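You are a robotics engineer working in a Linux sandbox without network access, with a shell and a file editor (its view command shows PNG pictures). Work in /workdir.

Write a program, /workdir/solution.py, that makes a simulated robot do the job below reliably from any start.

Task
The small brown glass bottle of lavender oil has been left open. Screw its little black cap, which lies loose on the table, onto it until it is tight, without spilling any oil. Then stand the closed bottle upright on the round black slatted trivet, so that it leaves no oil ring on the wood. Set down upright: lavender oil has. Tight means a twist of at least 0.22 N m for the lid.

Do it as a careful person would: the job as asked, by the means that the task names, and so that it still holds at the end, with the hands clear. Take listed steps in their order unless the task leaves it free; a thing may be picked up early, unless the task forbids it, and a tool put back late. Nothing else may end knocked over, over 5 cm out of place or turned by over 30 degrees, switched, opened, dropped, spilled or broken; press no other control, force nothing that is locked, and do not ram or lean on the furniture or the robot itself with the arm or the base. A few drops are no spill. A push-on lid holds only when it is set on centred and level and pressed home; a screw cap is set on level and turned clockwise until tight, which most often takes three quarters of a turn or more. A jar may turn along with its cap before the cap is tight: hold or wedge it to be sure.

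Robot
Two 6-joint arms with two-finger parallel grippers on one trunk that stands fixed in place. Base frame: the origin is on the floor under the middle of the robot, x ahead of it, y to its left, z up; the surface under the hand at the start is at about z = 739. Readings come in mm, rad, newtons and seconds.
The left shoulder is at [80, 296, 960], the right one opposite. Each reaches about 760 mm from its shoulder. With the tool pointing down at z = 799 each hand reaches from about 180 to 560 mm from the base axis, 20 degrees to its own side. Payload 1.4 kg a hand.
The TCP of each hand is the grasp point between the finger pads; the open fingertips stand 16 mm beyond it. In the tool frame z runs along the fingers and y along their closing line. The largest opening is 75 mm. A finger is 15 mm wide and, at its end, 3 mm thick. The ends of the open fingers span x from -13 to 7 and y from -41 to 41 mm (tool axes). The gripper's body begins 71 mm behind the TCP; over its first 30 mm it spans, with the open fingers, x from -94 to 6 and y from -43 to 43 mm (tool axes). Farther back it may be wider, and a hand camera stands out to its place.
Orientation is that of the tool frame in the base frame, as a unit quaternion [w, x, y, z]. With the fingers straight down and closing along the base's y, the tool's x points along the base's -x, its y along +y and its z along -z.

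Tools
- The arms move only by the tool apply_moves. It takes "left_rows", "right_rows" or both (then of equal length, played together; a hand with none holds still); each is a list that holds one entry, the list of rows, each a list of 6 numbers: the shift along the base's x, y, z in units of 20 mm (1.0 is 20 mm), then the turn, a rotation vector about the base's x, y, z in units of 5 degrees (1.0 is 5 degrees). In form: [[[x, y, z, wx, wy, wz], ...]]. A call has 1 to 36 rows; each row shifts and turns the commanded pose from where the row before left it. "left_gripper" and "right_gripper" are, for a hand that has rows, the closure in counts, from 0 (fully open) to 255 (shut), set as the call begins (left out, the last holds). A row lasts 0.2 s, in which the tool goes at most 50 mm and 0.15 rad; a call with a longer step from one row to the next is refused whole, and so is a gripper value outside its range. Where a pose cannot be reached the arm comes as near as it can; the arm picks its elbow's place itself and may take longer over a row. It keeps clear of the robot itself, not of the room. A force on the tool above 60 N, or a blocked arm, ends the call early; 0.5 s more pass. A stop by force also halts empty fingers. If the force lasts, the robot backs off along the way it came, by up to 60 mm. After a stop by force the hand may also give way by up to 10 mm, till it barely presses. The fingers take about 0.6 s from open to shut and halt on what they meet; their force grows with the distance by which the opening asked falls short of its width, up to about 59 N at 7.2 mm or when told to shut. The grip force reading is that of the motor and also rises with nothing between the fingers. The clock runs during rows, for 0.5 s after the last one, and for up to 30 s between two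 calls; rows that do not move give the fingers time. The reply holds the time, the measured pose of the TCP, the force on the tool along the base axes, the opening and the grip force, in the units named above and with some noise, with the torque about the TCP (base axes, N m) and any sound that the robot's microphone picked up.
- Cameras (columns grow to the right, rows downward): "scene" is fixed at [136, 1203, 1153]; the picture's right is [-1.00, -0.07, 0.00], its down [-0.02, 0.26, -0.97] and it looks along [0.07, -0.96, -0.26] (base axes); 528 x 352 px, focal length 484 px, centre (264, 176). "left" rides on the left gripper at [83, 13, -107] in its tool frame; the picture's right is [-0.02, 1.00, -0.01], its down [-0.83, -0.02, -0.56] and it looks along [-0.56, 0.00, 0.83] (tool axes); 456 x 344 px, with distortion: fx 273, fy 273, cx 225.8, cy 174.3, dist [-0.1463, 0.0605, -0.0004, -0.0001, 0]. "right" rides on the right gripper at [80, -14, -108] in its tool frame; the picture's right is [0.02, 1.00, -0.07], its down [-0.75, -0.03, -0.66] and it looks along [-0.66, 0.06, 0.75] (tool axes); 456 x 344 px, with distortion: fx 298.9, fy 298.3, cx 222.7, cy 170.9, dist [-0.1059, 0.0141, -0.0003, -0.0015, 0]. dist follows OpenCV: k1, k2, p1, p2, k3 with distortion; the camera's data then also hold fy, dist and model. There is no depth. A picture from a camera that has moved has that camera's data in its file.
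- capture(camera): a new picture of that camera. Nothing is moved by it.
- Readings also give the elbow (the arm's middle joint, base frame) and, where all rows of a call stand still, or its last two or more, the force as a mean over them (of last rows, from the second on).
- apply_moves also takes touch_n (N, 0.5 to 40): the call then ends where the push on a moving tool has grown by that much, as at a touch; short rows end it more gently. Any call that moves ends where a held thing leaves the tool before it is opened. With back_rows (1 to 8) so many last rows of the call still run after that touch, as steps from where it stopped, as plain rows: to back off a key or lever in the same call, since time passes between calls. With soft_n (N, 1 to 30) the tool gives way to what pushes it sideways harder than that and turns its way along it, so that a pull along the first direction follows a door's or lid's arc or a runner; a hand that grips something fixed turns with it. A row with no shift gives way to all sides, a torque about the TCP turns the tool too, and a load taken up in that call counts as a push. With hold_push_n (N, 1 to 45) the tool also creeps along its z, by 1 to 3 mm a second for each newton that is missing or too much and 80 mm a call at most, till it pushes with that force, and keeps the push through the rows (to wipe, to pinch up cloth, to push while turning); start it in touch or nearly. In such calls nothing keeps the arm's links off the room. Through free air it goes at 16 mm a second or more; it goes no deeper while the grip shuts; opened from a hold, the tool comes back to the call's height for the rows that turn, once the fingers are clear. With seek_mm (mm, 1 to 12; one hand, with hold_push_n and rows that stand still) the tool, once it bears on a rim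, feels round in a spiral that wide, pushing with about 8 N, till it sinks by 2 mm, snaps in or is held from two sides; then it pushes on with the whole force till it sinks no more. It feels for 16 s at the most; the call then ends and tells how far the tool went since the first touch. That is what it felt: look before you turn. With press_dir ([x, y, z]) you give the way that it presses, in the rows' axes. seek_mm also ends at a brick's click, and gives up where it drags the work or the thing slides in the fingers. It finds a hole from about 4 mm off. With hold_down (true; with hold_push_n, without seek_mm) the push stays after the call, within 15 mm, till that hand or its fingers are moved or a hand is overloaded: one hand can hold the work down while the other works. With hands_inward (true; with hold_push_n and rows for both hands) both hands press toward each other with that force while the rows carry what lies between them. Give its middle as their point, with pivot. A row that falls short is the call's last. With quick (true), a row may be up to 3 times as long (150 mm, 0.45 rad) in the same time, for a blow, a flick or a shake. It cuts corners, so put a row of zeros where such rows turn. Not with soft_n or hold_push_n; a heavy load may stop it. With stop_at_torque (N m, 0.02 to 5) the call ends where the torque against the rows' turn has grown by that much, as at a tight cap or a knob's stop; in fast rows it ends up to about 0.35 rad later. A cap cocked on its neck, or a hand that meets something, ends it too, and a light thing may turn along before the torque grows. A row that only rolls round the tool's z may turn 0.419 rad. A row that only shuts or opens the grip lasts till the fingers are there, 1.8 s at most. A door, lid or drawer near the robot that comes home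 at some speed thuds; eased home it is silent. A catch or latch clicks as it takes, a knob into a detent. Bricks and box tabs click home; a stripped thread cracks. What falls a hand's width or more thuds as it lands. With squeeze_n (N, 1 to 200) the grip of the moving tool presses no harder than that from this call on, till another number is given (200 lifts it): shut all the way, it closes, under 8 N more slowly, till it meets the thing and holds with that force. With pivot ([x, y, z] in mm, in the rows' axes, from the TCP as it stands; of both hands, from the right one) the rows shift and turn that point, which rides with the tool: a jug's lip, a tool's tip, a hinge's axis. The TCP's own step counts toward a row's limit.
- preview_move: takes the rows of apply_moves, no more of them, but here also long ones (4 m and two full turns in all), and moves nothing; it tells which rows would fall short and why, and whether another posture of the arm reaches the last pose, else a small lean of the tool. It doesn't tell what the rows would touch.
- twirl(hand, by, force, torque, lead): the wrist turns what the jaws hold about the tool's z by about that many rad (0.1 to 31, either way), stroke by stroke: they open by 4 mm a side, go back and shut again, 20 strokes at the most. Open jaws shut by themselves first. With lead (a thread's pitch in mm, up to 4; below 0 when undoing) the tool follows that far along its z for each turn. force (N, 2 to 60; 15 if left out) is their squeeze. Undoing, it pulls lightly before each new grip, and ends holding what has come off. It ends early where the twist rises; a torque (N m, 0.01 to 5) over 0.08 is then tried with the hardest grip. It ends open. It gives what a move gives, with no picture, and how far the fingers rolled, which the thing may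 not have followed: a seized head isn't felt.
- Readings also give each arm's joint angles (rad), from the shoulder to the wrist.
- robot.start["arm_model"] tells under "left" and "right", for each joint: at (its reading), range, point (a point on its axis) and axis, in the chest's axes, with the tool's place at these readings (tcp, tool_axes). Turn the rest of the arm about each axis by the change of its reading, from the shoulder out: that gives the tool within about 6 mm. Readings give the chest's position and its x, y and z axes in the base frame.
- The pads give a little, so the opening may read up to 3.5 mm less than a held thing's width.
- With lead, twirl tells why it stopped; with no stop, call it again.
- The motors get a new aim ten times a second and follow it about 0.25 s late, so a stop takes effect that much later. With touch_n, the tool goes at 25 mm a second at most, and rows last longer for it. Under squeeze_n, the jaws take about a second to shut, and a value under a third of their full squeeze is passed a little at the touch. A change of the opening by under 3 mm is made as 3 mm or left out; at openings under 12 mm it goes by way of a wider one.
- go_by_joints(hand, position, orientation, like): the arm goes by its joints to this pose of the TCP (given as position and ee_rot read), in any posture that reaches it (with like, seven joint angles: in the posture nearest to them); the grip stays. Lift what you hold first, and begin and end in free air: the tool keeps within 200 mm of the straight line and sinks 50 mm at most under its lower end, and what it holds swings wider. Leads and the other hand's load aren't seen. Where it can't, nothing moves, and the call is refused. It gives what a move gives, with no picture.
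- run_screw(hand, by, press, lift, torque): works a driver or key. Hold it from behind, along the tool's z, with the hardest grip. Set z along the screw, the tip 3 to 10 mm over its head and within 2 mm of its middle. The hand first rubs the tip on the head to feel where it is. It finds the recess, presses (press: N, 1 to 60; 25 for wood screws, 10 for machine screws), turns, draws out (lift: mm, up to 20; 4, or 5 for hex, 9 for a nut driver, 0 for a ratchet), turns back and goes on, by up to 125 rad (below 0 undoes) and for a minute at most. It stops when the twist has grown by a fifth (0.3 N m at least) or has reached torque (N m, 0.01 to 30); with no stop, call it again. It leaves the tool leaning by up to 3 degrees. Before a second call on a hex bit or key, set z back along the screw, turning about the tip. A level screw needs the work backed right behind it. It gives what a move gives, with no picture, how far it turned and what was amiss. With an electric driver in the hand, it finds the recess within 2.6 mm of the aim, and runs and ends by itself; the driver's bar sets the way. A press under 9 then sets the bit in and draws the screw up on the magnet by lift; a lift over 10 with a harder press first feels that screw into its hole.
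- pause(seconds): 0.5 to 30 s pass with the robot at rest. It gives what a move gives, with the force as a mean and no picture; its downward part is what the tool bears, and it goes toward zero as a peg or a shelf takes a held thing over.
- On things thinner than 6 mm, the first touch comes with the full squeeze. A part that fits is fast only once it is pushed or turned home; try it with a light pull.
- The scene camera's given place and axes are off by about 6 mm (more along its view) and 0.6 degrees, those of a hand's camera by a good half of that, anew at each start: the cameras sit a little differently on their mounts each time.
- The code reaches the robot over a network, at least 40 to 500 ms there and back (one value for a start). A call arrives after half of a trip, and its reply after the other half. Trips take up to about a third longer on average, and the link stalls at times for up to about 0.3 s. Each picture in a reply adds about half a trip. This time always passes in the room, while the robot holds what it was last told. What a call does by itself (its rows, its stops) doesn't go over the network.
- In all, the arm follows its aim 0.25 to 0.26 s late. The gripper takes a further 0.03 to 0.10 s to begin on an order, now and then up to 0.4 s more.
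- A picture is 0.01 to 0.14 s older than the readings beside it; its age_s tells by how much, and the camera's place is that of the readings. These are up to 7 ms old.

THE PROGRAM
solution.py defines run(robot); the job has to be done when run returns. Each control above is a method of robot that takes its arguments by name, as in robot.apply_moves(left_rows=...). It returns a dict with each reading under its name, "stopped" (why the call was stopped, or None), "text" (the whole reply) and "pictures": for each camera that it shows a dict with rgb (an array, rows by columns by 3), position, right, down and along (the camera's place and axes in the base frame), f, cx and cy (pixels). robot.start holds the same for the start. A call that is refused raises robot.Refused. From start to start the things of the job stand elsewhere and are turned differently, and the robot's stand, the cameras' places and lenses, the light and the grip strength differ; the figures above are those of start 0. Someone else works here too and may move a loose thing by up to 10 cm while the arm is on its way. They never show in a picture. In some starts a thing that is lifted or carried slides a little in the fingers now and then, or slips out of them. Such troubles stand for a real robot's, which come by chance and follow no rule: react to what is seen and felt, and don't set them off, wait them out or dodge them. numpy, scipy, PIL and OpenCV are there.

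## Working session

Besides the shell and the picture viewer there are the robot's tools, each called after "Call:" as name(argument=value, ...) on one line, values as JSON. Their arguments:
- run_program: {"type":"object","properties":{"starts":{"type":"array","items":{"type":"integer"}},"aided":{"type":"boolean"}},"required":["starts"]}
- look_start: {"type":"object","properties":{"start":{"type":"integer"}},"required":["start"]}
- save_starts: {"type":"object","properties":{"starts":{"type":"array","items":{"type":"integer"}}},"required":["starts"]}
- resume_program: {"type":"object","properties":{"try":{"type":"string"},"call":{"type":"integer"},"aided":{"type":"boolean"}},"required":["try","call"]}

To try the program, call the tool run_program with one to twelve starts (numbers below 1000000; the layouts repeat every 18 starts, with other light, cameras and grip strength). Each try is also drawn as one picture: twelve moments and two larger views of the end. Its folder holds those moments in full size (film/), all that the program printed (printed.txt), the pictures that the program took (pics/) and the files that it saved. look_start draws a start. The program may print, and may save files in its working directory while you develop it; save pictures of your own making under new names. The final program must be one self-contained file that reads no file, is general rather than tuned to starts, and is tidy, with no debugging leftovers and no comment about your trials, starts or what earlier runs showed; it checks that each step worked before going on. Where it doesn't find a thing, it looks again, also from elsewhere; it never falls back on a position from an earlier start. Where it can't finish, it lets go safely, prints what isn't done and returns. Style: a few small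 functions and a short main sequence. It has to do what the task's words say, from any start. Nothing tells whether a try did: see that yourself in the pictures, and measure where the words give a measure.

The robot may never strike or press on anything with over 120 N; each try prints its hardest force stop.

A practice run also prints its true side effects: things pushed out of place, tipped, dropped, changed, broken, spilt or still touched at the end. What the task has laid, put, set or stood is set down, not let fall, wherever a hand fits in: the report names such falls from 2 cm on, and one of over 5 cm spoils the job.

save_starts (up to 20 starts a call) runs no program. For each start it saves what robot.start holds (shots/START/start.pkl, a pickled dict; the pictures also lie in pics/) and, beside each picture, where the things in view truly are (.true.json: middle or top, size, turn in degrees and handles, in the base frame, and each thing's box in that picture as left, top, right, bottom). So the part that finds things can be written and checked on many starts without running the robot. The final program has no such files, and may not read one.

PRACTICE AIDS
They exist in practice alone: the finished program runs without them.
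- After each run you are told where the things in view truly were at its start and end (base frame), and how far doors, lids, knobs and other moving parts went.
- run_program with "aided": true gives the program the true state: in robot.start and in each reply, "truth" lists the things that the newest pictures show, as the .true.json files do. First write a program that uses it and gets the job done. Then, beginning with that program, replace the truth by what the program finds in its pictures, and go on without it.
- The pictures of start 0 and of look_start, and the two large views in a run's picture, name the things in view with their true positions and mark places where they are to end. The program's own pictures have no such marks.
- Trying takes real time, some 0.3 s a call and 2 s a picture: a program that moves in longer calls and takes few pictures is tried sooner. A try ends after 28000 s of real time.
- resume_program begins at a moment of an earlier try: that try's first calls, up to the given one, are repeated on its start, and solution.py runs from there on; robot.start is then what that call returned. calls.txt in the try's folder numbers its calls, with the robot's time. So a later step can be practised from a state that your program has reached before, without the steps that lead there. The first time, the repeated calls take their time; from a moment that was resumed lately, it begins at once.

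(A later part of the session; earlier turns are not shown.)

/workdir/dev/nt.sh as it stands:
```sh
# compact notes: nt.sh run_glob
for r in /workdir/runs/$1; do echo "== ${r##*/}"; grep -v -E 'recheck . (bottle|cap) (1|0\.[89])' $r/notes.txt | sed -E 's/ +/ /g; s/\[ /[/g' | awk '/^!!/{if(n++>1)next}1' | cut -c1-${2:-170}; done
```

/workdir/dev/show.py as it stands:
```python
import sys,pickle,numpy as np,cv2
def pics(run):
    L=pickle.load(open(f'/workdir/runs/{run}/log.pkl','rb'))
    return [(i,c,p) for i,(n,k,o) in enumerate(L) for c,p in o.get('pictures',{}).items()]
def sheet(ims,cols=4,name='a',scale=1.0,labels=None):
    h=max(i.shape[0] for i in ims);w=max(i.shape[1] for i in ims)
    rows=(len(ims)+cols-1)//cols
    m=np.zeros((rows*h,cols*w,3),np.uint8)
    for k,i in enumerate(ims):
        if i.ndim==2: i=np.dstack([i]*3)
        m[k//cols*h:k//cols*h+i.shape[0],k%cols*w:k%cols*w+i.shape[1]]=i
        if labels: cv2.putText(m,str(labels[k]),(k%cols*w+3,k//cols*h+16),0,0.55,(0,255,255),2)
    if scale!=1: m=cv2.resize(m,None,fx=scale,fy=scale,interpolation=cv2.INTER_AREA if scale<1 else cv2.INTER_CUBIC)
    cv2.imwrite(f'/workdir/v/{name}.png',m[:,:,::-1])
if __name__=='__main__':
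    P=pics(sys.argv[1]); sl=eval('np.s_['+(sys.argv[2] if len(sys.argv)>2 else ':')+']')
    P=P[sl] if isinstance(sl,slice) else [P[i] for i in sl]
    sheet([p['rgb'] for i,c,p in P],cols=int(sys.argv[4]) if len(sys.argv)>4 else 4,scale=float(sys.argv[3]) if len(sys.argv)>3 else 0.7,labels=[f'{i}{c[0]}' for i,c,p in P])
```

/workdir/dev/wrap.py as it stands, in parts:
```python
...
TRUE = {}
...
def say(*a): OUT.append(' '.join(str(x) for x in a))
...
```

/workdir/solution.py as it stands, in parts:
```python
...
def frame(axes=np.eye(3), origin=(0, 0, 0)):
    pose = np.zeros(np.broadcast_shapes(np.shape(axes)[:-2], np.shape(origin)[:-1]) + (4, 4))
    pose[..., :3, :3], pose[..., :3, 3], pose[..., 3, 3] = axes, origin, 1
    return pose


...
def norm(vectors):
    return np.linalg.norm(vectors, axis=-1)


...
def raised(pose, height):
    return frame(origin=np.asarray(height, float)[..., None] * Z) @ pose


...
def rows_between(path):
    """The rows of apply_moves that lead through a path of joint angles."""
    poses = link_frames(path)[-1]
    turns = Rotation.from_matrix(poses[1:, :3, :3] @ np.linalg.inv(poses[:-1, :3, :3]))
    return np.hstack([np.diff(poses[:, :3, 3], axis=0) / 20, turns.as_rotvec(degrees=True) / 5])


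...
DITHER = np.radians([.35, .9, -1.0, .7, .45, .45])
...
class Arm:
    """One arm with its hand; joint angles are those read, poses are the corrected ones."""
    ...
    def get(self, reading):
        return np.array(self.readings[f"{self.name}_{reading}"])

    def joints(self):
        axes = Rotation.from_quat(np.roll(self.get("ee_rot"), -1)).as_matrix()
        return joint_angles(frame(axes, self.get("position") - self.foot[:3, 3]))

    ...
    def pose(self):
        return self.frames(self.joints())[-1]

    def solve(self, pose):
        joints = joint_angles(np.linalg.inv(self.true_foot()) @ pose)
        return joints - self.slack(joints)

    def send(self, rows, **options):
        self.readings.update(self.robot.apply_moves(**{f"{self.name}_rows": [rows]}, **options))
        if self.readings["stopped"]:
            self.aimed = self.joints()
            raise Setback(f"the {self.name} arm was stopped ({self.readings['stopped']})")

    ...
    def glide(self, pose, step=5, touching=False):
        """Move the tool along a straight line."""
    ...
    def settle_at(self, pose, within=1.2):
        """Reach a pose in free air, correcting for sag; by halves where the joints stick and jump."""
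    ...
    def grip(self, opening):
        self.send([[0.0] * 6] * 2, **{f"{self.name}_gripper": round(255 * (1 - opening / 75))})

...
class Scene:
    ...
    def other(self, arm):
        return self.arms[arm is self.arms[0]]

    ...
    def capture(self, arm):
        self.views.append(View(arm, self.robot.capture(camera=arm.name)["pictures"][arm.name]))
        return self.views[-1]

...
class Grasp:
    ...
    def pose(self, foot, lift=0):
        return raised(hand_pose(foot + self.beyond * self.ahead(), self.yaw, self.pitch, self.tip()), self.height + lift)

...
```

Call:
run_program(starts=[126,131,132,134,138,139,140,141,142,179], aided=true)

```text
start 126: the program ran to its end; ended at 667 s after 260 calls; force stops 0; side effects: none; picture: runs/028_start126/film.png
truly, at the start (base frame, mm): lavender oil bottle middle [383.0, 52.0, 779.0], turned -113.0 degrees; trivet top [304.0, 320.0, 757.0], turned 153.0 degrees; screw cap middle [239.0, -581.0, 1021.0], turned 15.0 degrees; glass water bottle middle [239.0, -581.0, 883.0], turned 15.0 degrees; wooden spoon middle [550.0, -311.0, 901.0], turned -141.0 degrees; small cooking pot middle [507.0, -321.0, 850.0], turned 95.0 degrees; trivet middle [304.0, 320.0, 748.0], turned 153.0 degrees; spray button middle [401.0, -657.0, 830.0], slid to -0.0 (shut 0.0, open 5.0); jar lid middle [513.0, 401.0, 860.0], turned 37.0 degrees; double hot plate middle [539.0, -461.0, 772.0], turned 103.0 degrees; spray bottle middle [401.0, -657.0, 781.0], turned 38.0 degrees; wooden spoon middle [596.0, -572.0, 901.0], turned -147.0 degrees; jam jar middle [513.0, 401.0, 800.0], turned 37.0 degrees; wide cooking pot middle [570.0, -600.0, 850.0], turned 95.0 degrees; glass jar middle [321.0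, -741.0, 804.0], turned 45.0 degrees; lid middle [222.0, -106.0, 748.0], turned 125.0 degrees
truly, at the end (base frame, mm): lavender oil bottle middle [304.0, 315.0, 797.0], turned -69.0 degrees; trivet top [304.0, 320.0, 757.0], turned 153.0 degrees; lid middle [304.0, 315.0, 832.0], turned 179.0 degrees; wooden spoon middle [550.0, -311.0, 901.0], turned -141.0 degrees; small cooking pot middle [507.0, -321.0, 850.0], turned 95.0 degrees; jar lid middle [513.0, 401.0, 860.0], turned 37.0 degrees; trivet middle [304.0, 320.0, 748.0], turned 153.0 degrees; jam jar middle [513.0, 401.0, 800.0], turned 37.0 degrees; glass water bottle middle [239.0, -581.0, 883.0], turned 15.0 degrees; double hot plate middle [539.0, -461.0, 772.0], turned 103.0 degrees; wooden spoon middle [596.0, -572.0, 901.0], turned -147.0 degrees; right heat knob middle [642.0, -357.0, 767.0], turned to 0.0 degrees (shut 0.0, open 130.0); double hot plate cord middle [521.0, -82.0, 748.0]; wide cooking pot middle [570.0, -600.0, 850.0], turned 95.0 degrees; spray bottle middle [401.0, -657.0, 781.0], turned 38.0 degrees; double hot plate plug middle [550.0, 39.0, 791.0], turned 5.0 degrees
truly, parts that move: spray button slides from 0 (shut) to 5 (open) mm: -0 at the start, -0 to -0 on the way, -0 at the end; right heat knob turns from 0 (shut) to 130 (open) degrees: 0 at the start, 0 to 0 on the way, 0 at the end
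Done: the bottle is closed tight and stands on the trivet.

start 131: the program ran to its end; ended at 700 s after 262 calls; force stops 0; side effects: none; picture: runs/028_start131/film.png
truly, at the start (base frame, mm): lavender oil bottle middle [300.0, -108.0, 785.0], turned -105.0 degrees; trivet top [243.0, 265.0, 763.0], turned 176.0 degrees; lid middle [249.0, -115.0, 754.0], turned 133.0 degrees; trivet middle [243.0, 265.0, 754.0], turned 176.0 degrees; wooden spoon middle [586.0, -331.0, 908.0], turned -142.0 degrees; double hot plate plug middle [595.0, 18.0, 798.0], turned 4.0 degrees; small cooking pot middle [543.0, -341.0, 857.0], turned 94.0 degrees; jar lid middle [537.0, 357.0, 866.0], turned 82.0 degrees; double hot plate cord middle [562.0, -102.0, 755.0]; jam jar middle [537.0, 357.0, 807.0], turned 82.0 degrees
truly, at the end (base frame, mm): lavender oil bottle middle [246.0, 247.0, 803.0], turned -51.0 degrees; trivet top [243.0, 265.0, 763.0], turned 176.0 degrees; lid middle [246.0, 247.0, 837.0], turned -68.0 degrees; jar lid middle [537.0, 357.0, 866.0], turned 82.0 degrees; wooden spoon middle [586.0, -331.0, 908.0], turned -142.0 degrees; trivet middle [243.0, 265.0, 754.0], turned 176.0 degrees; small cooking pot middle [543.0, -341.0, 857.0], turned 94.0 degrees; screw cap middle [289.0, -599.0, 1028.0], turned 9.0 degrees; jam jar middle [537.0, 357.0, 807.0], turned 82.0 degrees; glass water bottle middle [289.0, -599.0, 890.0], turned 9.0 degrees; double hot plate middle [572.0, -481.0, 778.0], turned 101.0 degrees; double hot plate cord middle [562.0, -102.0, 755.0]; wooden spoon middle [626.0, -593.0, 908.0], turned -148.0 degrees; spray bottle middle [424.0, -666.0, 787.0], turned 25.0 degrees; wide cooking pot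 middle [600.0, -621.0, 857.0], turned 94.0 degrees
truly, parts that move: spray button slides from 0 (shut) to 5 (open) mm: -0 at the start, -0 to -0 on the way, -0 at the end
Done: the bottle is closed tight and stands on the trivet.

start 132: the program ran to its end; ended at 758 s after 274 calls; force stops 0; side effects: none; picture: runs/028_start132/film.png
truly, at the start (base frame, mm): lavender oil bottle middle [421.0, -175.0, 787.0], turned -89.0 degrees; trivet top [262.0, 76.0, 766.0], turned 116.0 degrees; trivet middle [262.0, 76.0, 757.0], turned 116.0 degrees; wooden spoon middle [524.0, -373.0, 909.0], turned -146.0 degrees; small cooking pot middle [480.0, -379.0, 859.0], turned 90.0 degrees; lid middle [216.0, -141.0, 756.0], turned 61.0 degrees; double hot plate plug middle [559.0, -26.0, 799.0], turned 0.0 degrees; glass water bottle middle [205.0, -611.0, 891.0], turned 73.0 degrees; double hot plate cord middle [517.0, -143.0, 756.0]; double hot plate middle [498.0, -521.0, 780.0], turned 97.0 degrees; plant oils leaflet middle [-68.0, -457.0, 747.0], its own corners [[13.0, -571.0, 748.0], [56.0, -391.0, 747.0], [-148.0, -343.0, 747.0], [-191.0, -522.0, 747.0]], 100% lying open; wooden spoon middle [544.0, -637.0, 909.0], turned -152.0 degrees
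truly, at the end (base frame, mm): lavender oil bottle middle [258.0, 65.0, 806.0], turned -57.0 degrees; trivet top [262.0, 76.0, 766.0], turned 116.0 degrees; wooden spoon middle [524.0, -373.0, 909.0], turned -146.0 degrees; small cooking pot middle [480.0, -379.0, 859.0], turned 90.0 degrees; jar lid middle [533.0, 416.0, 868.0], turned 64.0 degrees; jam jar middle [533.0, 416.0, 808.0], turned 64.0 degrees; lid middle [258.0, 65.0, 841.0], turned 163.0 degrees; double hot plate middle [498.0, -521.0, 780.0], turned 97.0 degrees; trivet middle [262.0, 76.0, 757.0], turned 116.0 degrees; glass water bottle middle [205.0, -611.0, 891.0], turned 73.0 degrees; double hot plate cord middle [517.0, -143.0, 756.0]; wooden spoon middle [544.0, -637.0, 909.0], turned -152.0 degrees; double hot plate plug middle [559.0, -26.0, 799.0], turned 0.0 degrees; wide cooking pot middle [515.0, -663.0, 859.0], turned 90.0 degrees
truly, parts that move: right heat knob turns from 0 (shut) to 130 (open) degrees: 0 at the start, 0 to 0 on the way, 0 at the end
Done: the bottle is closed tight and stands on the trivet.

start 134: the program ran to its end; ended at 763 s after 270 calls; force stops 0; side effects: none; picture: runs/028_start134/film.png
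truly, at the start (base frame, mm): lavender oil bottle middle [269.0, -189.0, 788.0], turned 64.0 degrees; trivet top [267.0, 156.0, 765.0], turned -20.0 degrees; trivet middle [267.0, 156.0, 756.0], turned -20.0 degrees; wooden spoon middle [505.0, -411.0, 910.0], turned -152.0 degrees; small cooking pot middle [461.0, -413.0, 859.0], turned 84.0 degrees; lid middle [229.0, -135.0, 757.0], turned 91.0 degrees; double hot plate cord middle [522.0, -181.0, 757.0]; double hot plate plug middle [576.0, -69.0, 800.0], turned -6.0 degrees; double hot plate middle [464.0, -556.0, 781.0], turned 91.0 degrees; glass water bottle middle [145.0, -620.0, 892.0], turned 7.0 degrees; jar lid middle [611.0, 286.0, 869.0], turned 59.0 degrees
truly, at the end (base frame, mm): lavender oil bottle middle [272.0, 161.0, 805.0], turned 97.0 degrees; trivet top [267.0, 156.0, 765.0], turned -20.0 degrees; wooden spoon middle [505.0, -411.0, 910.0], turned -152.0 degrees; small cooking pot middle [461.0, -413.0, 859.0], turned 84.0 degrees; lid middle [272.0, 161.0, 839.0], turned -154.0 degrees; trivet middle [267.0, 156.0, 756.0], turned -20.0 degrees; jar lid middle [611.0, 286.0, 869.0], turned 59.0 degrees; double hot plate cord middle [522.0, -181.0, 757.0]; jam jar middle [611.0, 286.0, 809.0], turned 59.0 degrees; double hot plate middle [464.0, -556.0, 781.0], turned 91.0 degrees; glass water bottle middle [145.0, -620.0, 892.0], turned 7.0 degrees; double hot plate plug middle [576.0, -69.0, 800.0], turned -6.0 degrees; wooden spoon middle [497.0, -676.0, 910.0], turned -158.0 degrees; wide cooking pot middle [466.0, -699.0, 859.0], turned 84.0 degrees
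Done: the bottle is closed tight and stands on the trivet.

start 138: the program ran to its end; ended at 955 s after 332 calls; force stops 0; side effects: none; picture: runs/028_start138/film.png
truly, at the start (base frame, mm): lavender oil bottle middle [461.0, -97.0, 777.0], turned 154.0 degrees; trivet top [272.0, 132.0, 755.0], turned -4.0 degrees; wooden spoon middle [537.0, -327.0, 899.0], turned -146.0 degrees; small cooking pot middle [494.0, -334.0, 849.0], turned 90.0 degrees; trivet middle [272.0, 132.0, 746.0], turned -4.0 degrees; lid middle [217.0, -98.0, 746.0], turned 73.0 degrees; double hot plate cord middle [529.0, -97.0, 747.0]; double hot plate plug middle [570.0, 20.0, 789.0], turned 0.0 degrees; double hot plate middle [512.0, -476.0, 770.0], turned 97.0 degrees; wooden spoon middle [558.0, -592.0, 900.0], turned -152.0 degrees
truly, at the end (base frame, mm): lavender oil bottle middle [273.0, 138.0, 795.0], turned 179.0 degrees; trivet top [272.0, 132.0, 755.0], turned -4.0 degrees; wooden spoon middle [537.0, -327.0, 899.0], turned -146.0 degrees; small cooking pot middle [494.0, -334.0, 849.0], turned 90.0 degrees; lid middle [273.0, 138.0, 829.0], turned -169.0 degrees; trivet middle [272.0, 132.0, 746.0], turned -4.0 degrees; jam jar middle [561.0, 359.0, 798.0], turned 108.0 degrees; double hot plate middle [512.0, -476.0, 770.0], turned 97.0 degrees; wooden spoon middle [558.0, -592.0, 900.0], turned -152.0 degrees; double hot plate cord middle [529.0, -97.0, 747.0]; wide cooking pot middle [530.0, -617.0, 849.0], turned 90.0 degrees; spray bottle middle [353.0, -667.0, 779.0], turned 41.0 degrees; glass jar middle [269.0, -696.0, 803.0], turned 48.0 degrees; double hot plate plug middle [570.0, 20.0, 789.0], turned 0.0 degrees
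truly, parts that move: right heat knob turns from 0 (shut) to 130 (open) degrees: 0 at the start, 0 to 0 on the way, 0 at the end
Setback: the right arm was stopped (stopped in row 10 (right hand): the held thing left the tool; the commanded pose is now the measured one).
Done: the bottle is closed tight and stands on the trivet.

start 139: the program ran to its end; ended at 672 s after 265 calls; force stops 0; side effects: none; picture: runs/028_start139/film.png
truly, at the start (base frame, mm): lavender oil bottle middle [384.0, 64.0, 783.0], turned -7.0 degrees; trivet top [228.0, 362.0, 760.0], turned 152.0 degrees; lid middle [246.0, -108.0, 752.0], turned 87.0 degrees; trivet middle [228.0, 362.0, 751.0], turned 152.0 degrees; jar lid middle [520.0, 466.0, 864.0], turned 111.0 degrees; jam jar middle [520.0, 466.0, 804.0], turned 111.0 degrees; double hot plate cord middle [551.0, -86.0, 752.0]; double hot plate plug middle [585.0, 34.0, 795.0], turned 3.0 degrees; wooden spoon middle [573.0, -315.0, 905.0], turned -143.0 degrees; small cooking pot middle [530.0, -324.0, 854.0], turned 93.0 degrees
truly, at the end (base frame, mm): lavender oil bottle middle [229.0, 374.0, 800.0], turned 49.0 degrees; trivet top [228.0, 362.0, 760.0], turned 152.0 degrees; lid middle [229.0, 374.0, 834.0], turned -93.0 degrees; wooden spoon middle [573.0, -315.0, 905.0], turned -143.0 degrees; small cooking pot middle [530.0, -324.0, 854.0], turned 93.0 degrees; trivet middle [228.0, 362.0, 751.0], turned 152.0 degrees; jar lid middle [520.0, 466.0, 864.0], turned 111.0 degrees; glass water bottle middle [260.0, -571.0, 887.0], turned 2.0 degrees; jam jar middle [520.0, 466.0, 804.0], turned 111.0 degrees; double hot plate middle [557.0, -465.0, 776.0], turned 101.0 degrees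; wooden spoon middle [610.0, -578.0, 905.0], turned -148.0 degrees; double hot plate cord middle [551.0, -86.0, 752.0]; wide cooking pot middle [584.0, -605.0, 854.0], turned 93.0 degrees; double hot plate plug middle [585.0, 34.0, 795.0], turned 3.0 degrees; plant oils leaflet middle [-12.0, -438.0, 743.0], its own corners [[76.0, -547.0, 744.0], [107.0, -364.0, 743.0], [-100.0, -329.0, 743.0], [-131.0, -511.0, 743.0]], 100% lying open
truly, parts that move: spray button slides from 0 (shut) to 5 (open) mm: -0 at the start, -0 to -0 on the way, -0 at the end
Done: the bottle is closed tight and stands on the trivet.

start 140: the program ran to its end; ended at 673 s after 262 calls; force stops 0; side effects: none; picture: runs/028_start140/film.png
truly, at the start (base frame, mm): lavender oil bottle middle [489.0, -94.0, 784.0], turned -171.0 degrees; trivet top [432.0, 211.0, 763.0], turned -54.0 degrees; trivet middle [432.0, 211.0, 753.0], turned -54.0 degrees; lid middle [271.0, -23.0, 753.0], turned 99.0 degrees; wooden spoon middle [579.0, -277.0, 906.0], turned -146.0 degrees; small cooking pot middle [536.0, -283.0, 855.0], turned 90.0 degrees; double hot plate plug middle [613.0, 71.0, 796.0], turned 0.0 degrees; double hot plate cord middle [572.0, -46.0, 753.0]; jar lid middle [574.0, 457.0, 865.0], turned 87.0 degrees
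truly, at the end (base frame, mm): lavender oil bottle middle [446.0, 220.0, 803.0], turned -124.0 degrees; trivet top [432.0, 211.0, 763.0], turned -54.0 degrees; lid middle [446.0, 220.0, 838.0], turned -109.0 degrees; wooden spoon middle [579.0, -277.0, 906.0], turned -146.0 degrees; glass water bottle middle [257.0, -503.0, 888.0], turned -22.0 degrees; small cooking pot middle [536.0, -283.0, 855.0], turned 90.0 degrees; trivet middle [432.0, 211.0, 753.0], turned -54.0 degrees; jar lid middle [574.0, 457.0, 865.0], turned 87.0 degrees; double hot plate middle [554.0, -425.0, 777.0], turned 97.0 degrees; jam jar middle [574.0, 457.0, 805.0], turned 87.0 degrees; wooden spoon middle [600.0, -541.0, 906.0], turned -152.0 degrees; spray bottle middle [391.0, -613.0, 786.0], turned 78.0 degrees; wide cooking pot middle [572.0, -567.0, 855.0], turned 90.0 degrees; double hot plate plug middle [613.0, 71.0, 796.0], turned 0.0 degrees; double hot plate cord middle [572.0, -46.0, 753.0]
Done: the bottle is closed tight and stands on the trivet.

start 141: the program ran to its end; ended at 824 s after 303 calls; force stops 0; side effects: none; picture: runs/028_start141/film.png
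truly, at the start (base frame, mm): lavender oil bottle middle [246.0, -173.0, 782.0], turned -131.0 degrees; trivet top [296.0, 212.0, 761.0], turned -52.0 degrees; wooden spoon middle [549.0, -354.0, 904.0], turned -146.0 degrees; trivet middle [296.0, 212.0, 752.0], turned -52.0 degrees; small cooking pot middle [506.0, -361.0, 853.0], turned 90.0 degrees; lid middle [232.0, -111.0, 751.0], turned 103.0 degrees; double hot plate cord middle [539.0, -124.0, 751.0]; double hot plate plug middle [579.0, -6.0, 794.0], turned 0.0 degrees; double hot plate middle [526.0, -503.0, 775.0], turned 98.0 degrees; glass water bottle middle [213.0, -598.0, 886.0], turned 4.0 degrees; jar lid middle [524.0, 388.0, 863.0], turned 150.0 degrees
truly, at the end (base frame, mm): lavender oil bottle middle [289.0, 200.0, 801.0], turned -92.0 degrees; trivet top [296.0, 212.0, 761.0], turned -52.0 degrees; lid middle [289.0, 200.0, 836.0], turned -125.0 degrees; wooden spoon middle [549.0, -354.0, 904.0], turned -146.0 degrees; small cooking pot middle [506.0, -361.0, 853.0], turned 90.0 degrees; jar lid middle [524.0, 388.0, 863.0], turned 150.0 degrees; trivet middle [296.0, 212.0, 752.0], turned -52.0 degrees; jam jar middle [524.0, 388.0, 803.0], turned 150.0 degrees; screw cap middle [213.0, -598.0, 1025.0], turned 4.0 degrees; glass water bottle middle [213.0, -598.0, 886.0], turned 4.0 degrees; double hot plate middle [526.0, -503.0, 775.0], turned 98.0 degrees; double hot plate cord middle [539.0, -124.0, 751.0]; wooden spoon middle [574.0, -618.0, 904.0], turned -151.0 degrees; wide cooking pot middle [546.0, -644.0, 853.0], turned 90.0 degrees; spray bottle middle [364.0, -680.0, 784.0], turned 20.0 degrees; double hot plate plug middle [579.0, -6.0, 794.0], turned 0.0 degrees
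Setback: the bottle isn't where it was.
Done: the bottle is closed tight and stands on the trivet.

start 142: the program ran to its end; ended at 719 s after 268 calls; force stops 0; side effects: none; picture: runs/028_start142/film.png
truly, at the start (base frame, mm): lavender oil bottle middle [398.0, -172.0, 782.0], turned 152.0 degrees; trivet top [286.0, 156.0, 760.0], turned -61.0 degrees; trivet middle [286.0, 156.0, 751.0], turned -61.0 degrees; lid middle [259.0, -122.0, 751.0], turned 143.0 degrees; wooden spoon middle [539.0, -403.0, 904.0], turned -153.0 degrees; small cooking pot middle [495.0, -404.0, 853.0], turned 83.0 degrees; double hot plate cord middle [559.0, -173.0, 751.0]; double hot plate plug middle [613.0, -61.0, 794.0], turned -7.0 degrees
truly, at the end (base frame, mm): lavender oil bottle middle [278.0, 155.0, 800.0], turned -163.0 degrees; trivet top [286.0, 156.0, 760.0], turned -61.0 degrees; wooden spoon middle [539.0, -403.0, 904.0], turned -153.0 degrees; lid middle [278.0, 155.0, 834.0], turned -66.0 degrees; small cooking pot middle [495.0, -404.0, 853.0], turned 83.0 degrees; trivet middle [286.0, 156.0, 751.0], turned -61.0 degrees; glass water bottle middle [193.0, -614.0, 886.0], turned 61.0 degrees; double hot plate middle [497.0, -547.0, 775.0], turned 91.0 degrees; double hot plate cord middle [559.0, -173.0, 751.0]; wooden spoon middle [529.0, -668.0, 904.0], turned -159.0 degrees; double hot plate plug middle [613.0, -61.0, 794.0], turned -7.0 degrees; wide cooking pot middle [498.0, -690.0, 853.0], turned 83.0 degrees
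Done: the bottle is closed tight and stands on the trivet.

start 179: the program ran to its end; ended at 1104 s after 399 calls; force stops 0; side effects: none; picture: runs/028_start179/film.png
truly, at the start (base frame, mm): lavender oil bottle middle [585.0, 78.0, 783.0], turned -174.0 degrees; trivet top [572.0, -341.0, 761.0], turned -37.0 degrees; wooden spoon middle [358.0, 530.0, 906.0], turned 27.0 degrees; double hot plate plug middle [330.0, -81.0, 795.0], turned 178.0 degrees; left heat knob middle [271.0, 479.0, 772.0], turned to 0.0 degrees (shut 0.0, open 130.0); wide cooking pot middle [387.0, 555.0, 855.0], turned -92.0 degrees; wooden spoon middle [373.0, 266.0, 905.0], turned 32.0 degrees; right heat knob middle [287.0, 322.0, 772.0], turned to 0.0 degrees (shut 0.0, open 130.0); double hot plate middle [402.0, 413.0, 776.0], turned -84.0 degrees; small cooking pot middle [416.0, 271.0, 855.0], turned -92.0 degrees; double hot plate cord middle [374.0, 35.0, 753.0]; spray button middle [573.0, 598.0, 835.0], slid to -0.0 (shut 0.0, open 5.0); spray bottle middle [573.0, 598.0, 785.0], turned 158.0 degrees; trivet middle [572.0, -341.0, 752.0], turned -37.0 degrees; jar lid middle [325.0, -537.0, 864.0], turned -102.0 degrees; table spoon middle [492.0, 706.0, 750.0], turned -4.0 degrees
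truly, at the end (base frame, mm): lavender oil bottle middle [577.0, -348.0, 801.0], turned 127.0 degrees; trivet top [572.0, -341.0, 761.0], turned -37.0 degrees; wooden spoon middle [373.0, 266.0, 905.0], turned 32.0 degrees; small cooking pot middle [416.0, 271.0, 855.0], turned -92.0 degrees; wooden spoon middle [358.0, 530.0, 906.0], turned 27.0 degrees; jar lid middle [325.0, -537.0, 864.0], turned -102.0 degrees; double hot plate middle [402.0, 413.0, 776.0], turned -84.0 degrees; wide cooking pot middle [387.0, 555.0, 855.0], turned -92.0 degrees; lid middle [577.0, -348.0, 835.0], turned 31.0 degrees; jam jar middle [325.0, -537.0, 804.0], turned -102.0 degrees; double hot plate plug middle [330.0, -81.0, 795.0], turned 178.0 degrees; trivet middle [572.0, -341.0, 752.0], turned -37.0 degrees; double hot plate cord middle [374.0, 35.0, 753.0]; screw cap middle [692.0, 494.0, 1026.0], turned 179.0 degrees; spray button middle [573.0, 598.0, 835.0], slid to -0.0 (shut 0.0, open 5.0); glass water bottle middle [692.0, 494.0, 888.0], turned 179.0 degrees
truly, parts that move: left heat knob turns from 0 (shut) to 130 (open) degrees: 0 at the start, 0 to 0 on the way, 0 at the end; right heat knob turns from 0 (shut) to 130 (open) degrees: 0 at the start, 0 to 0 on the way, 0 at the end; spray button slides from 0 (shut) to 5 (open) mm: -0 at the start, -0 to -0 on the way, -0 at the end
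Setback: the right hand has no hold of the cap.
Done: the bottle is closed tight and stands on the trivet.
```

```bash
cd /workdir; cp -r src /workdir/dev/src_v028; cat > dev/ns.py <<'E'
import sys,glob,re
for r in sorted(glob.glob('/workdir/runs/'+sys.argv[1])):
    o=[]; low=[]
    for l in open(r+'/notes.txt'):
        w=re.sub(r'[\[\]]',' ',l).split()
        if len(w)<2: continue
        if w[0]=='!!': o.append('!'+w[1]) if not o or o[-1][0]!='!' else 0
        elif w[1]=='station': o.append(f'st{w[2]}{w[3]}{w[4]}')
        elif w[1]=='down': o.append('d'+w[5])
        elif w[1]=='sank': o.append('S'+w[4])
        elif w[1]=='twists': o.append(f'T{w[2]}/{w[5]}/'+','.join(w[-3:]))
        elif w[1]=='top': o.append(f'top{float(w[3])-float(w[2]):.2f}')
        elif w[1]=='SETBACK': o.append(f'SETBACK@{w[0]}')
        elif w[1]=='support': o.append('sup'+','.join(w[2:]))
        elif w[1]=='recheck' and float(w[4])<{'cap':.75,'bottle':.65,'trivet':.45}[w[3]]: o.append(f'{w[3]}{w[4]}@{w[0]}')
    print(r.split('start')[1],*o)
E
python dev/ns.py '028*'; bash dev/nt.sh '028*138' 140 | sed -n '4,14p';  bash dev/nt.sh '028*141' 140 | sed -n '4,11p'; bash dev/nt.sh '028*179' 140
```

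```text
126 sup2.,4.4,0.,2.4 d-0.5 st13lp40 d-0.5 S-11.9 T270/0.06/2,0,56 d-1.2 top0.40
131 sup1.,2.,0.,2. d-0.3 st14lp40 d-0.1 S-11.4 T270/0.07/4,29,78 d1.4 top0.59
132 sup4.,2.9,0.8,2.4 d1. st9lp52 d-0.6 S-11.5 T270/0.07/12,15,66 trivet0.44@259 d-0.3 top0.51
134 sup2.,2.9,0.,3. d0.2 st13lp40 d0.1 S-11.2 T270/0.10/18,25,50 d-1.8 top0.52
138 sup3.,1.9,0.,3.3 !61 SETBACK@61 sup2.,2.7,0.8,2.5 d-0.5 st5lp52 d-0.9 S-0.9 S-11.1 T280/0.06/8,12,57 d0.1 top0.55
139 sup3.,5.4,0.8,1.4 d-0.2 st14lp40 d-0.4 S-11.4 T270/0.06/16,16,49 d-0.8 top0.34
140 sup4.,1.9,0.,2.4 d0.5 st13lp40 d-0.1 S-10.9 T275/0.04/8,18,63 d1.2 top0.58
141 sup3.,0.9,1.,4.1 bottle0.00@42 SETBACK@42 sup1.,1.,0.8,2.1 d0. st13lp40 d1. S-11.6 T270/0.05/7,18,62 d0.9 top0.63
142 sup4.,2.8,0.,3.3 d0.3 st12lp40 d-0.7 S-11.1 T270/0.08/-0,26,71 d1.1 top0.44
179 sup0.9,1.6,0.,0.8 bottle0.53@53 d2.6 SETBACK@104 sup1.,2.7,0.,0.9 d-4.3 st10lp40 d-3. S-11.2 T275/0.04/3,32,70 bottle0.53@368 bottle0.56@372 trivet0.33@383 d1.6 top0.62
46 carry 22 r p75 y316 330 [350. -60. 734.7]
57 took r [0.5 1.4 69.5] op 16.6 Fz -0.4 B[461. -97. 737.] t0 y153.0
!! 61 ['stopped in row 10 (right hand): the held thing left the tool; the commanded pose is now the measured one']
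61 SETBACK the right arm was stopped (stopped in row 10 (right hand): the held thing left the tool; the commanded pose is now the measured o
87 support [2. 2.7 0.8 2.5]
110 survey cap[216.5 -100.7 735.6] n11 e[-0.5 -2.7 -1.4] bottle[370.9 -70.5 735.6] n12 e[-0.1 -3.5 -1.4] trivet[270.8 128.6 735.6] n8 e[-1.2
110 carry 22 r p75 y286 292 [290. -90. 735.6]
124 took r [1.6 0.3 70.5] op 17.0 Fz -0.9 B[372. -67. 737.] t0 y161.0
138 down -7.0 [2.4 -1.5 -0.5]
144 station 5 l p52 y230 r p73 y120 r p73 y130
151 recheck r bottle 0.78 s0.99 [0.6 -0.3 0. ]
38 carry 22 r p75 y172 186 [260. -90. 739.4]
42 recheck r bottle 0.00 s0.92 [-12. 0.4 0. ]
42 SETBACK the bottle isn't where it was
65 support [1. 1. 0.8 2.1]
89 survey cap[232.5 -110.2 740.9] n9 e[0.5 0.8 -1.1] bottle[246.7 -172.1 740.9] n9 e[0.7 0.9 -1.1] trivet[296.1 214.3 740.9] n5 e[0.1 2.3 -1
89 carry 22 r p75 y154 163 [320. -60. 740.9]
99 took r [1.1 -0.4 68.1] op 16.6 Fz 0.1 B[246. -173. 742.] t0 y-131.0
112 down -7.0 [0. 0.5 0. ]
== 028_start179
0 way [-13. -13. 35.3]
20 support [0.9 1.6 0. 0.8]
44 survey cap[610. 79.2 745.3] n1 e[-71. 57.2 2.3] bottle[589.4 80.3 745.3] n11 e[4.4 2.3 2.3] trivet[576.5 -342.4 745.3] n3 e[4.5 -1.4 1.8]
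44 carry 2 l p120 y167 147 [440. -60. 745.3]
53 recheck l bottle 0.53 s1.03 [2.5 2.5 0. ]
59 recheck l bottle 0.72 s0.97 [1.2 -1.1 0. ]
67 took l [7.3 -3. 77. ] op 16.8 Fz 0.6 B[586. 77. 743.] t1 y-174.0
83 down -4.5 [4.1 -3.3 2.6]
89 carry 10 r p135 y235 226 [560. -60. 745.3]
104 SETBACK the right hand has no hold of the cap
108 way [-14.1 -14.1 41.1]
130 support [1. 2.7 0. 0.9]
153 survey cap[686.7 20.6 745. ] n6 e[5.7 -1.4 2. ] bottle[444.7 -66.6 745. ] n8 e[3.7 -1.6 2. ] trivet[576.5 -344. 745. ] n5 e[4.5 -3. 1.5]
153 carry 3 r p140 y207 206 [560. -60. 745.]
154 way [41.2 5.1 5.1]
174 took r [6. 0.8 15.3] op 22.6 Fz 0.0 C[682. 19. 743.] t0 y-50.0
190 down -9.5 [2.7 -0.6 -4.3]
196 station 10 l p40 y250 r p73 y90 r p73 y120
219 took l [0.4 -0.3 32.1] op 30.8 Fz 0.5 B[441. -65. 743.] t0 y164.0
233 took r [0.7 -0.2 3.1] op 22.6 Fz 0.6 C[563. -61. 743.] t0 y-52.0
246 down -9.5 [0.5 1.3 -3. ]
253 hook r [3.3 -5.6 8.5] op 22.6 Fz 0.1 B[441. -65. 743.] t0 y164.0 C[447. -72. 830.] t15 y-21.0
258 sank [0.6 2.7 -11.2]
353 twists 275 max free 0.04 -2 5 7 3 32 70
361 carry 9 r p120 y241 205 [577.2 -343.8 763.5]
368 recheck r bottle 0.53 s0.98 [-2.4 -1. 0. ]
372 recheck r bottle 0.56 s1.04 [-2.5 -4.8 0. ]
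376 took r [1.3 5. 72.1] op 22.6 Fz -0.4 B[438. -66. 743.] t1 y165.0
383 recheck r trivet 0.33 s1.07 [0.6 -0.8 0. ]
394 down -4.5 [3.9 0.2 1.6]
398 top 0.012065265 0.62923664
```

```bash
cd /workdir && bash dev/nt.sh '028*141' 200 | sed -n '2,3p'; python dev/show.py 028_start141 1:21 0.62 5
```

```text
20 support [3. 0.9 1. 4.1]
38 survey bottle[254.7 -176.7 739.4] n1 e[8.7 -3.7 -2.6] trivet[298.5 211.6 739.4] n9 e[2.5 -0.4 -3.1]
```

View /workdir/v/a.png

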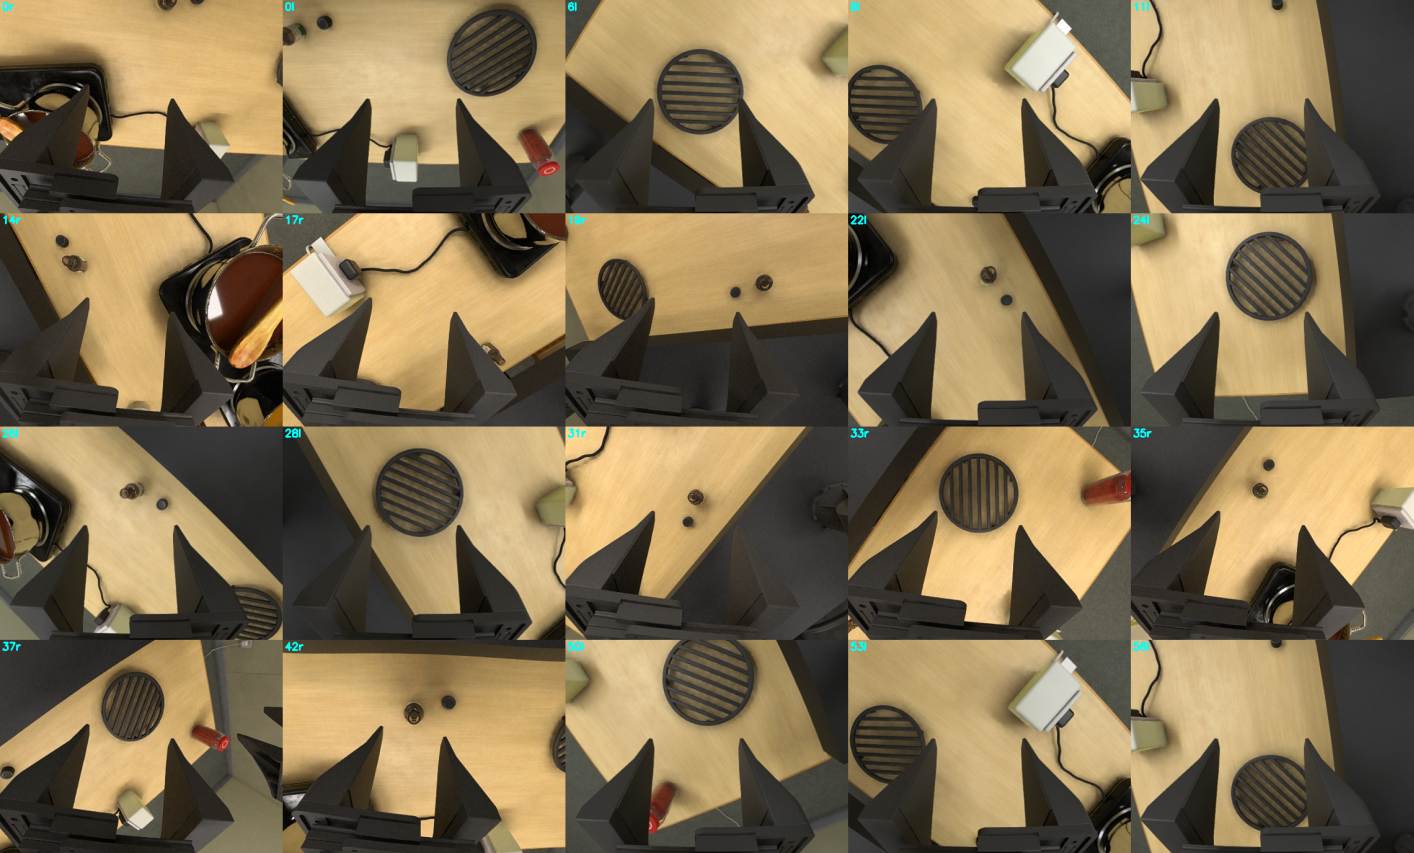

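```bash
cd /workdir && grep took runs/028_start126/notes.txt | cut -c1-60; cat > dev/e11.py <<'E'
def run(robot):
    rd=dict(robot.start); A=[Arm(robot,rd,n) for n in ('left','right')]
    a=[x for x in A if 20<x.get('opening')<26][0]; other=A[a is A[0]]
    name='cap' if other.get('opening')<33 and other.pose()[2,3]<850 else 'bottle'
    robot.capture(camera=a.name); P0=a.pose(); F0=TRUE[name]['foot'].copy(); k=1
    for h in ((30,44,44,44,44,44,60,60) if name=='bottle' else (40,60,80,80,110,110,110,130)):
        k=-k
        a.glide(raised(P0,h),step=10)
        P=a.pose(); line=np.array([frame(origin=[0,k*5*i,0])@P for i in range(1,5)]); path=a.solve(line)
        a.send(rows_between(np.vstack([a.aimed,path+np.outer([1,-1,1,0],DITHER)])).tolist(),**{a.name+'_gripper':round(255*(1-27/75))}); a.aimed=a.joints()
        a.grip(55); robot.capture(camera=a.name); t=TRUE[name]; say(h,t['foot']-F0,t['tilt'])
        if t['tilt']>10 or norm(t['foot']-F0)>45: break
        G=frame(origin=(t['foot']-F0)*[1,1,0])@P0; a.glide(raised(G,25),step=10); a.settle_at(G,2.5); a.grip(0); a.glide(raised(G,8))
E
cat src/*.py dev/e11.py dev/wrap.py > solution.py
```

```text
56 took l [-2.3  1.6 65.2] op 17.2 Fz 0.2 B[381.  55. 739.] 
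100 took l [-0.6  0.4 32.2] op 30.6 Fz 0.3 B[322.  32. 739.]
111 took r [1.4 0.4 3.1] op 22.5 Fz 0.1 C[ 222. -106.  739.]
239 took l [ 0.2 -1.  68.2] op 22.4 Fz 0.9 B[320.  33. 739.]
```

Call:
resume_program(try="028_start126", call=239, aided=true)

```text
start 126: the program ran to its end; ended at 646 s after 21 calls; force stops 0; side effects: lavender oil tipped; lavender oil was dropped, not set down; picture: runs/029_start126/film.png
truly, at the start (base frame, mm): lavender oil bottle middle [383.0, 52.0, 779.0], turned -113.0 degrees; trivet top [304.0, 320.0, 757.0], turned 153.0 degrees; screw cap middle [239.0, -581.0, 1021.0], turned 15.0 degrees; glass water bottle middle [239.0, -581.0, 883.0], turned 15.0 degrees; wooden spoon middle [550.0, -311.0, 901.0], turned -141.0 degrees; small cooking pot middle [507.0, -321.0, 850.0], turned 95.0 degrees; trivet middle [304.0, 320.0, 748.0], turned 153.0 degrees; spray button middle [401.0, -657.0, 830.0], slid to -0.0 (shut 0.0, open 5.0); jar lid middle [513.0, 401.0, 860.0], turned 37.0 degrees; double hot plate middle [539.0, -461.0, 772.0], turned 103.0 degrees; spray bottle middle [401.0, -657.0, 781.0], turned 38.0 degrees; wooden spoon middle [596.0, -572.0, 901.0], turned -147.0 degrees; jam jar middle [513.0, 401.0, 800.0], turned 37.0 degrees; wide cooking pot middle [570.0, -600.0, 850.0], turned 95.0 degrees; glass jar middle [321.0, -741.0, 804.0], turned 45.0 degrees; lid middle [222.0, -106.0, 748.0], turned 125.0 degrees
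truly, at the end (base frame, mm): lavender oil bottle middle [298.0, 131.0, 755.0], turned -36.0 degrees; trivet top [304.0, 320.0, 757.0], turned 153.0 degrees; lid middle [318.0, 159.0, 755.0], turned 144.0 degrees; wooden spoon middle [550.0, -311.0, 901.0], turned -141.0 degrees; double hot plate plug middle [550.0, 39.0, 791.0], turned 5.0 degrees; small cooking pot middle [507.0, -321.0, 850.0], turned 95.0 degrees; double hot plate cord middle [521.0, -82.0, 748.0]; screw cap middle [239.0, -581.0, 1021.0], turned 15.0 degrees; glass water bottle middle [239.0, -581.0, 883.0], turned 15.0 degrees; trivet middle [304.0, 320.0, 748.0], turned 153.0 degrees; double hot plate middle [539.0, -461.0, 772.0], turned 103.0 degrees; wooden spoon middle [596.0, -572.0, 901.0], turned -147.0 degrees; right heat knob middle [642.0, -357.0, 767.0], turned to 0.0 degrees (shut 0.0, open 130.0); wide cooking pot middle [570.0, -600.0, 850.0], turned 95.0 degrees; spray bottle middle [401.0, -657.0, 781.0], turned 38.0 degrees; jar lid middle [513.0, 401.0, 860.0], turned 37.0 degrees
truly, parts that move: spray button slides from 0 (shut) to 5 (open) mm: -0 at the start, -0 to -0 on the way, -0 at the end; right heat knob turns from 0 (shut) to 130 (open) degrees: 0 at the start, 0 to 0 on the way, 0 at the end
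```

Call:
resume_program(try="028_start126", call=111, aided=true)

```text
start 126: the program ran to its end; ended at 323 s after 5 calls; force stops 0; side effects: lavender oil is still touched; picture: runs/030_start126/film.png
truly, at the start (base frame, mm): lavender oil bottle middle [383.0, 52.0, 779.0], turned -113.0 degrees; trivet top [304.0, 320.0, 757.0], turned 153.0 degrees; screw cap middle [239.0, -581.0, 1021.0], turned 15.0 degrees; glass water bottle middle [239.0, -581.0, 883.0], turned 15.0 degrees; wooden spoon middle [550.0, -311.0, 901.0], turned -141.0 degrees; small cooking pot middle [507.0, -321.0, 850.0], turned 95.0 degrees; trivet middle [304.0, 320.0, 748.0], turned 153.0 degrees; spray button middle [401.0, -657.0, 830.0], slid to -0.0 (shut 0.0, open 5.0); jar lid middle [513.0, 401.0, 860.0], turned 37.0 degrees; double hot plate middle [539.0, -461.0, 772.0], turned 103.0 degrees; spray bottle middle [401.0, -657.0, 781.0], turned 38.0 degrees; wooden spoon middle [596.0, -572.0, 901.0], turned -147.0 degrees; jam jar middle [513.0, 401.0, 800.0], turned 37.0 degrees; wide cooking pot middle [570.0, -600.0, 850.0], turned 95.0 degrees; glass jar middle [321.0, -741.0, 804.0], turned 45.0 degrees; lid middle [222.0, -106.0, 748.0], turned 125.0 degrees
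truly, at the end (base frame, mm): lavender oil bottle middle [322.0, 32.0, 779.0], turned -121.0 degrees; trivet top [304.0, 320.0, 757.0], turned 153.0 degrees; lid middle [266.0, -137.0, 748.0], turned 33.0 degrees; double hot plate cord middle [521.0, -82.0, 748.0]; trivet middle [304.0, 320.0, 748.0], turned 153.0 degrees; small cooking pot middle [507.0, -321.0, 850.0], turned 95.0 degrees; wooden spoon middle [550.0, -311.0, 901.0], turned -141.0 degrees; jam jar middle [513.0, 401.0, 800.0], turned 37.0 degrees; jar lid middle [513.0, 401.0, 860.0], turned 37.0 degrees
truly, parts that move: spray button slides from 0 (shut) to 5 (open) mm: -0 at the start, -0 to -0 on the way, -0 at the end; right heat knob turns from 0 (shut) to 130 (open) degrees: 0 at the start, 0 to 0 on the way, 0 at the end
```

```bash
cd /workdir; ls -d runs/029* runs/030*; cat runs/029*/notes.txt runs/030*/notes.txt
```

```text
runs/029_start126
runs/030_start126
30 [-2.  1.  0.] 0
44 [ 1. -1.  0.] 0
44 [-22.  98. -24.] 90
40 [ 44. -31.   0.] 180
```

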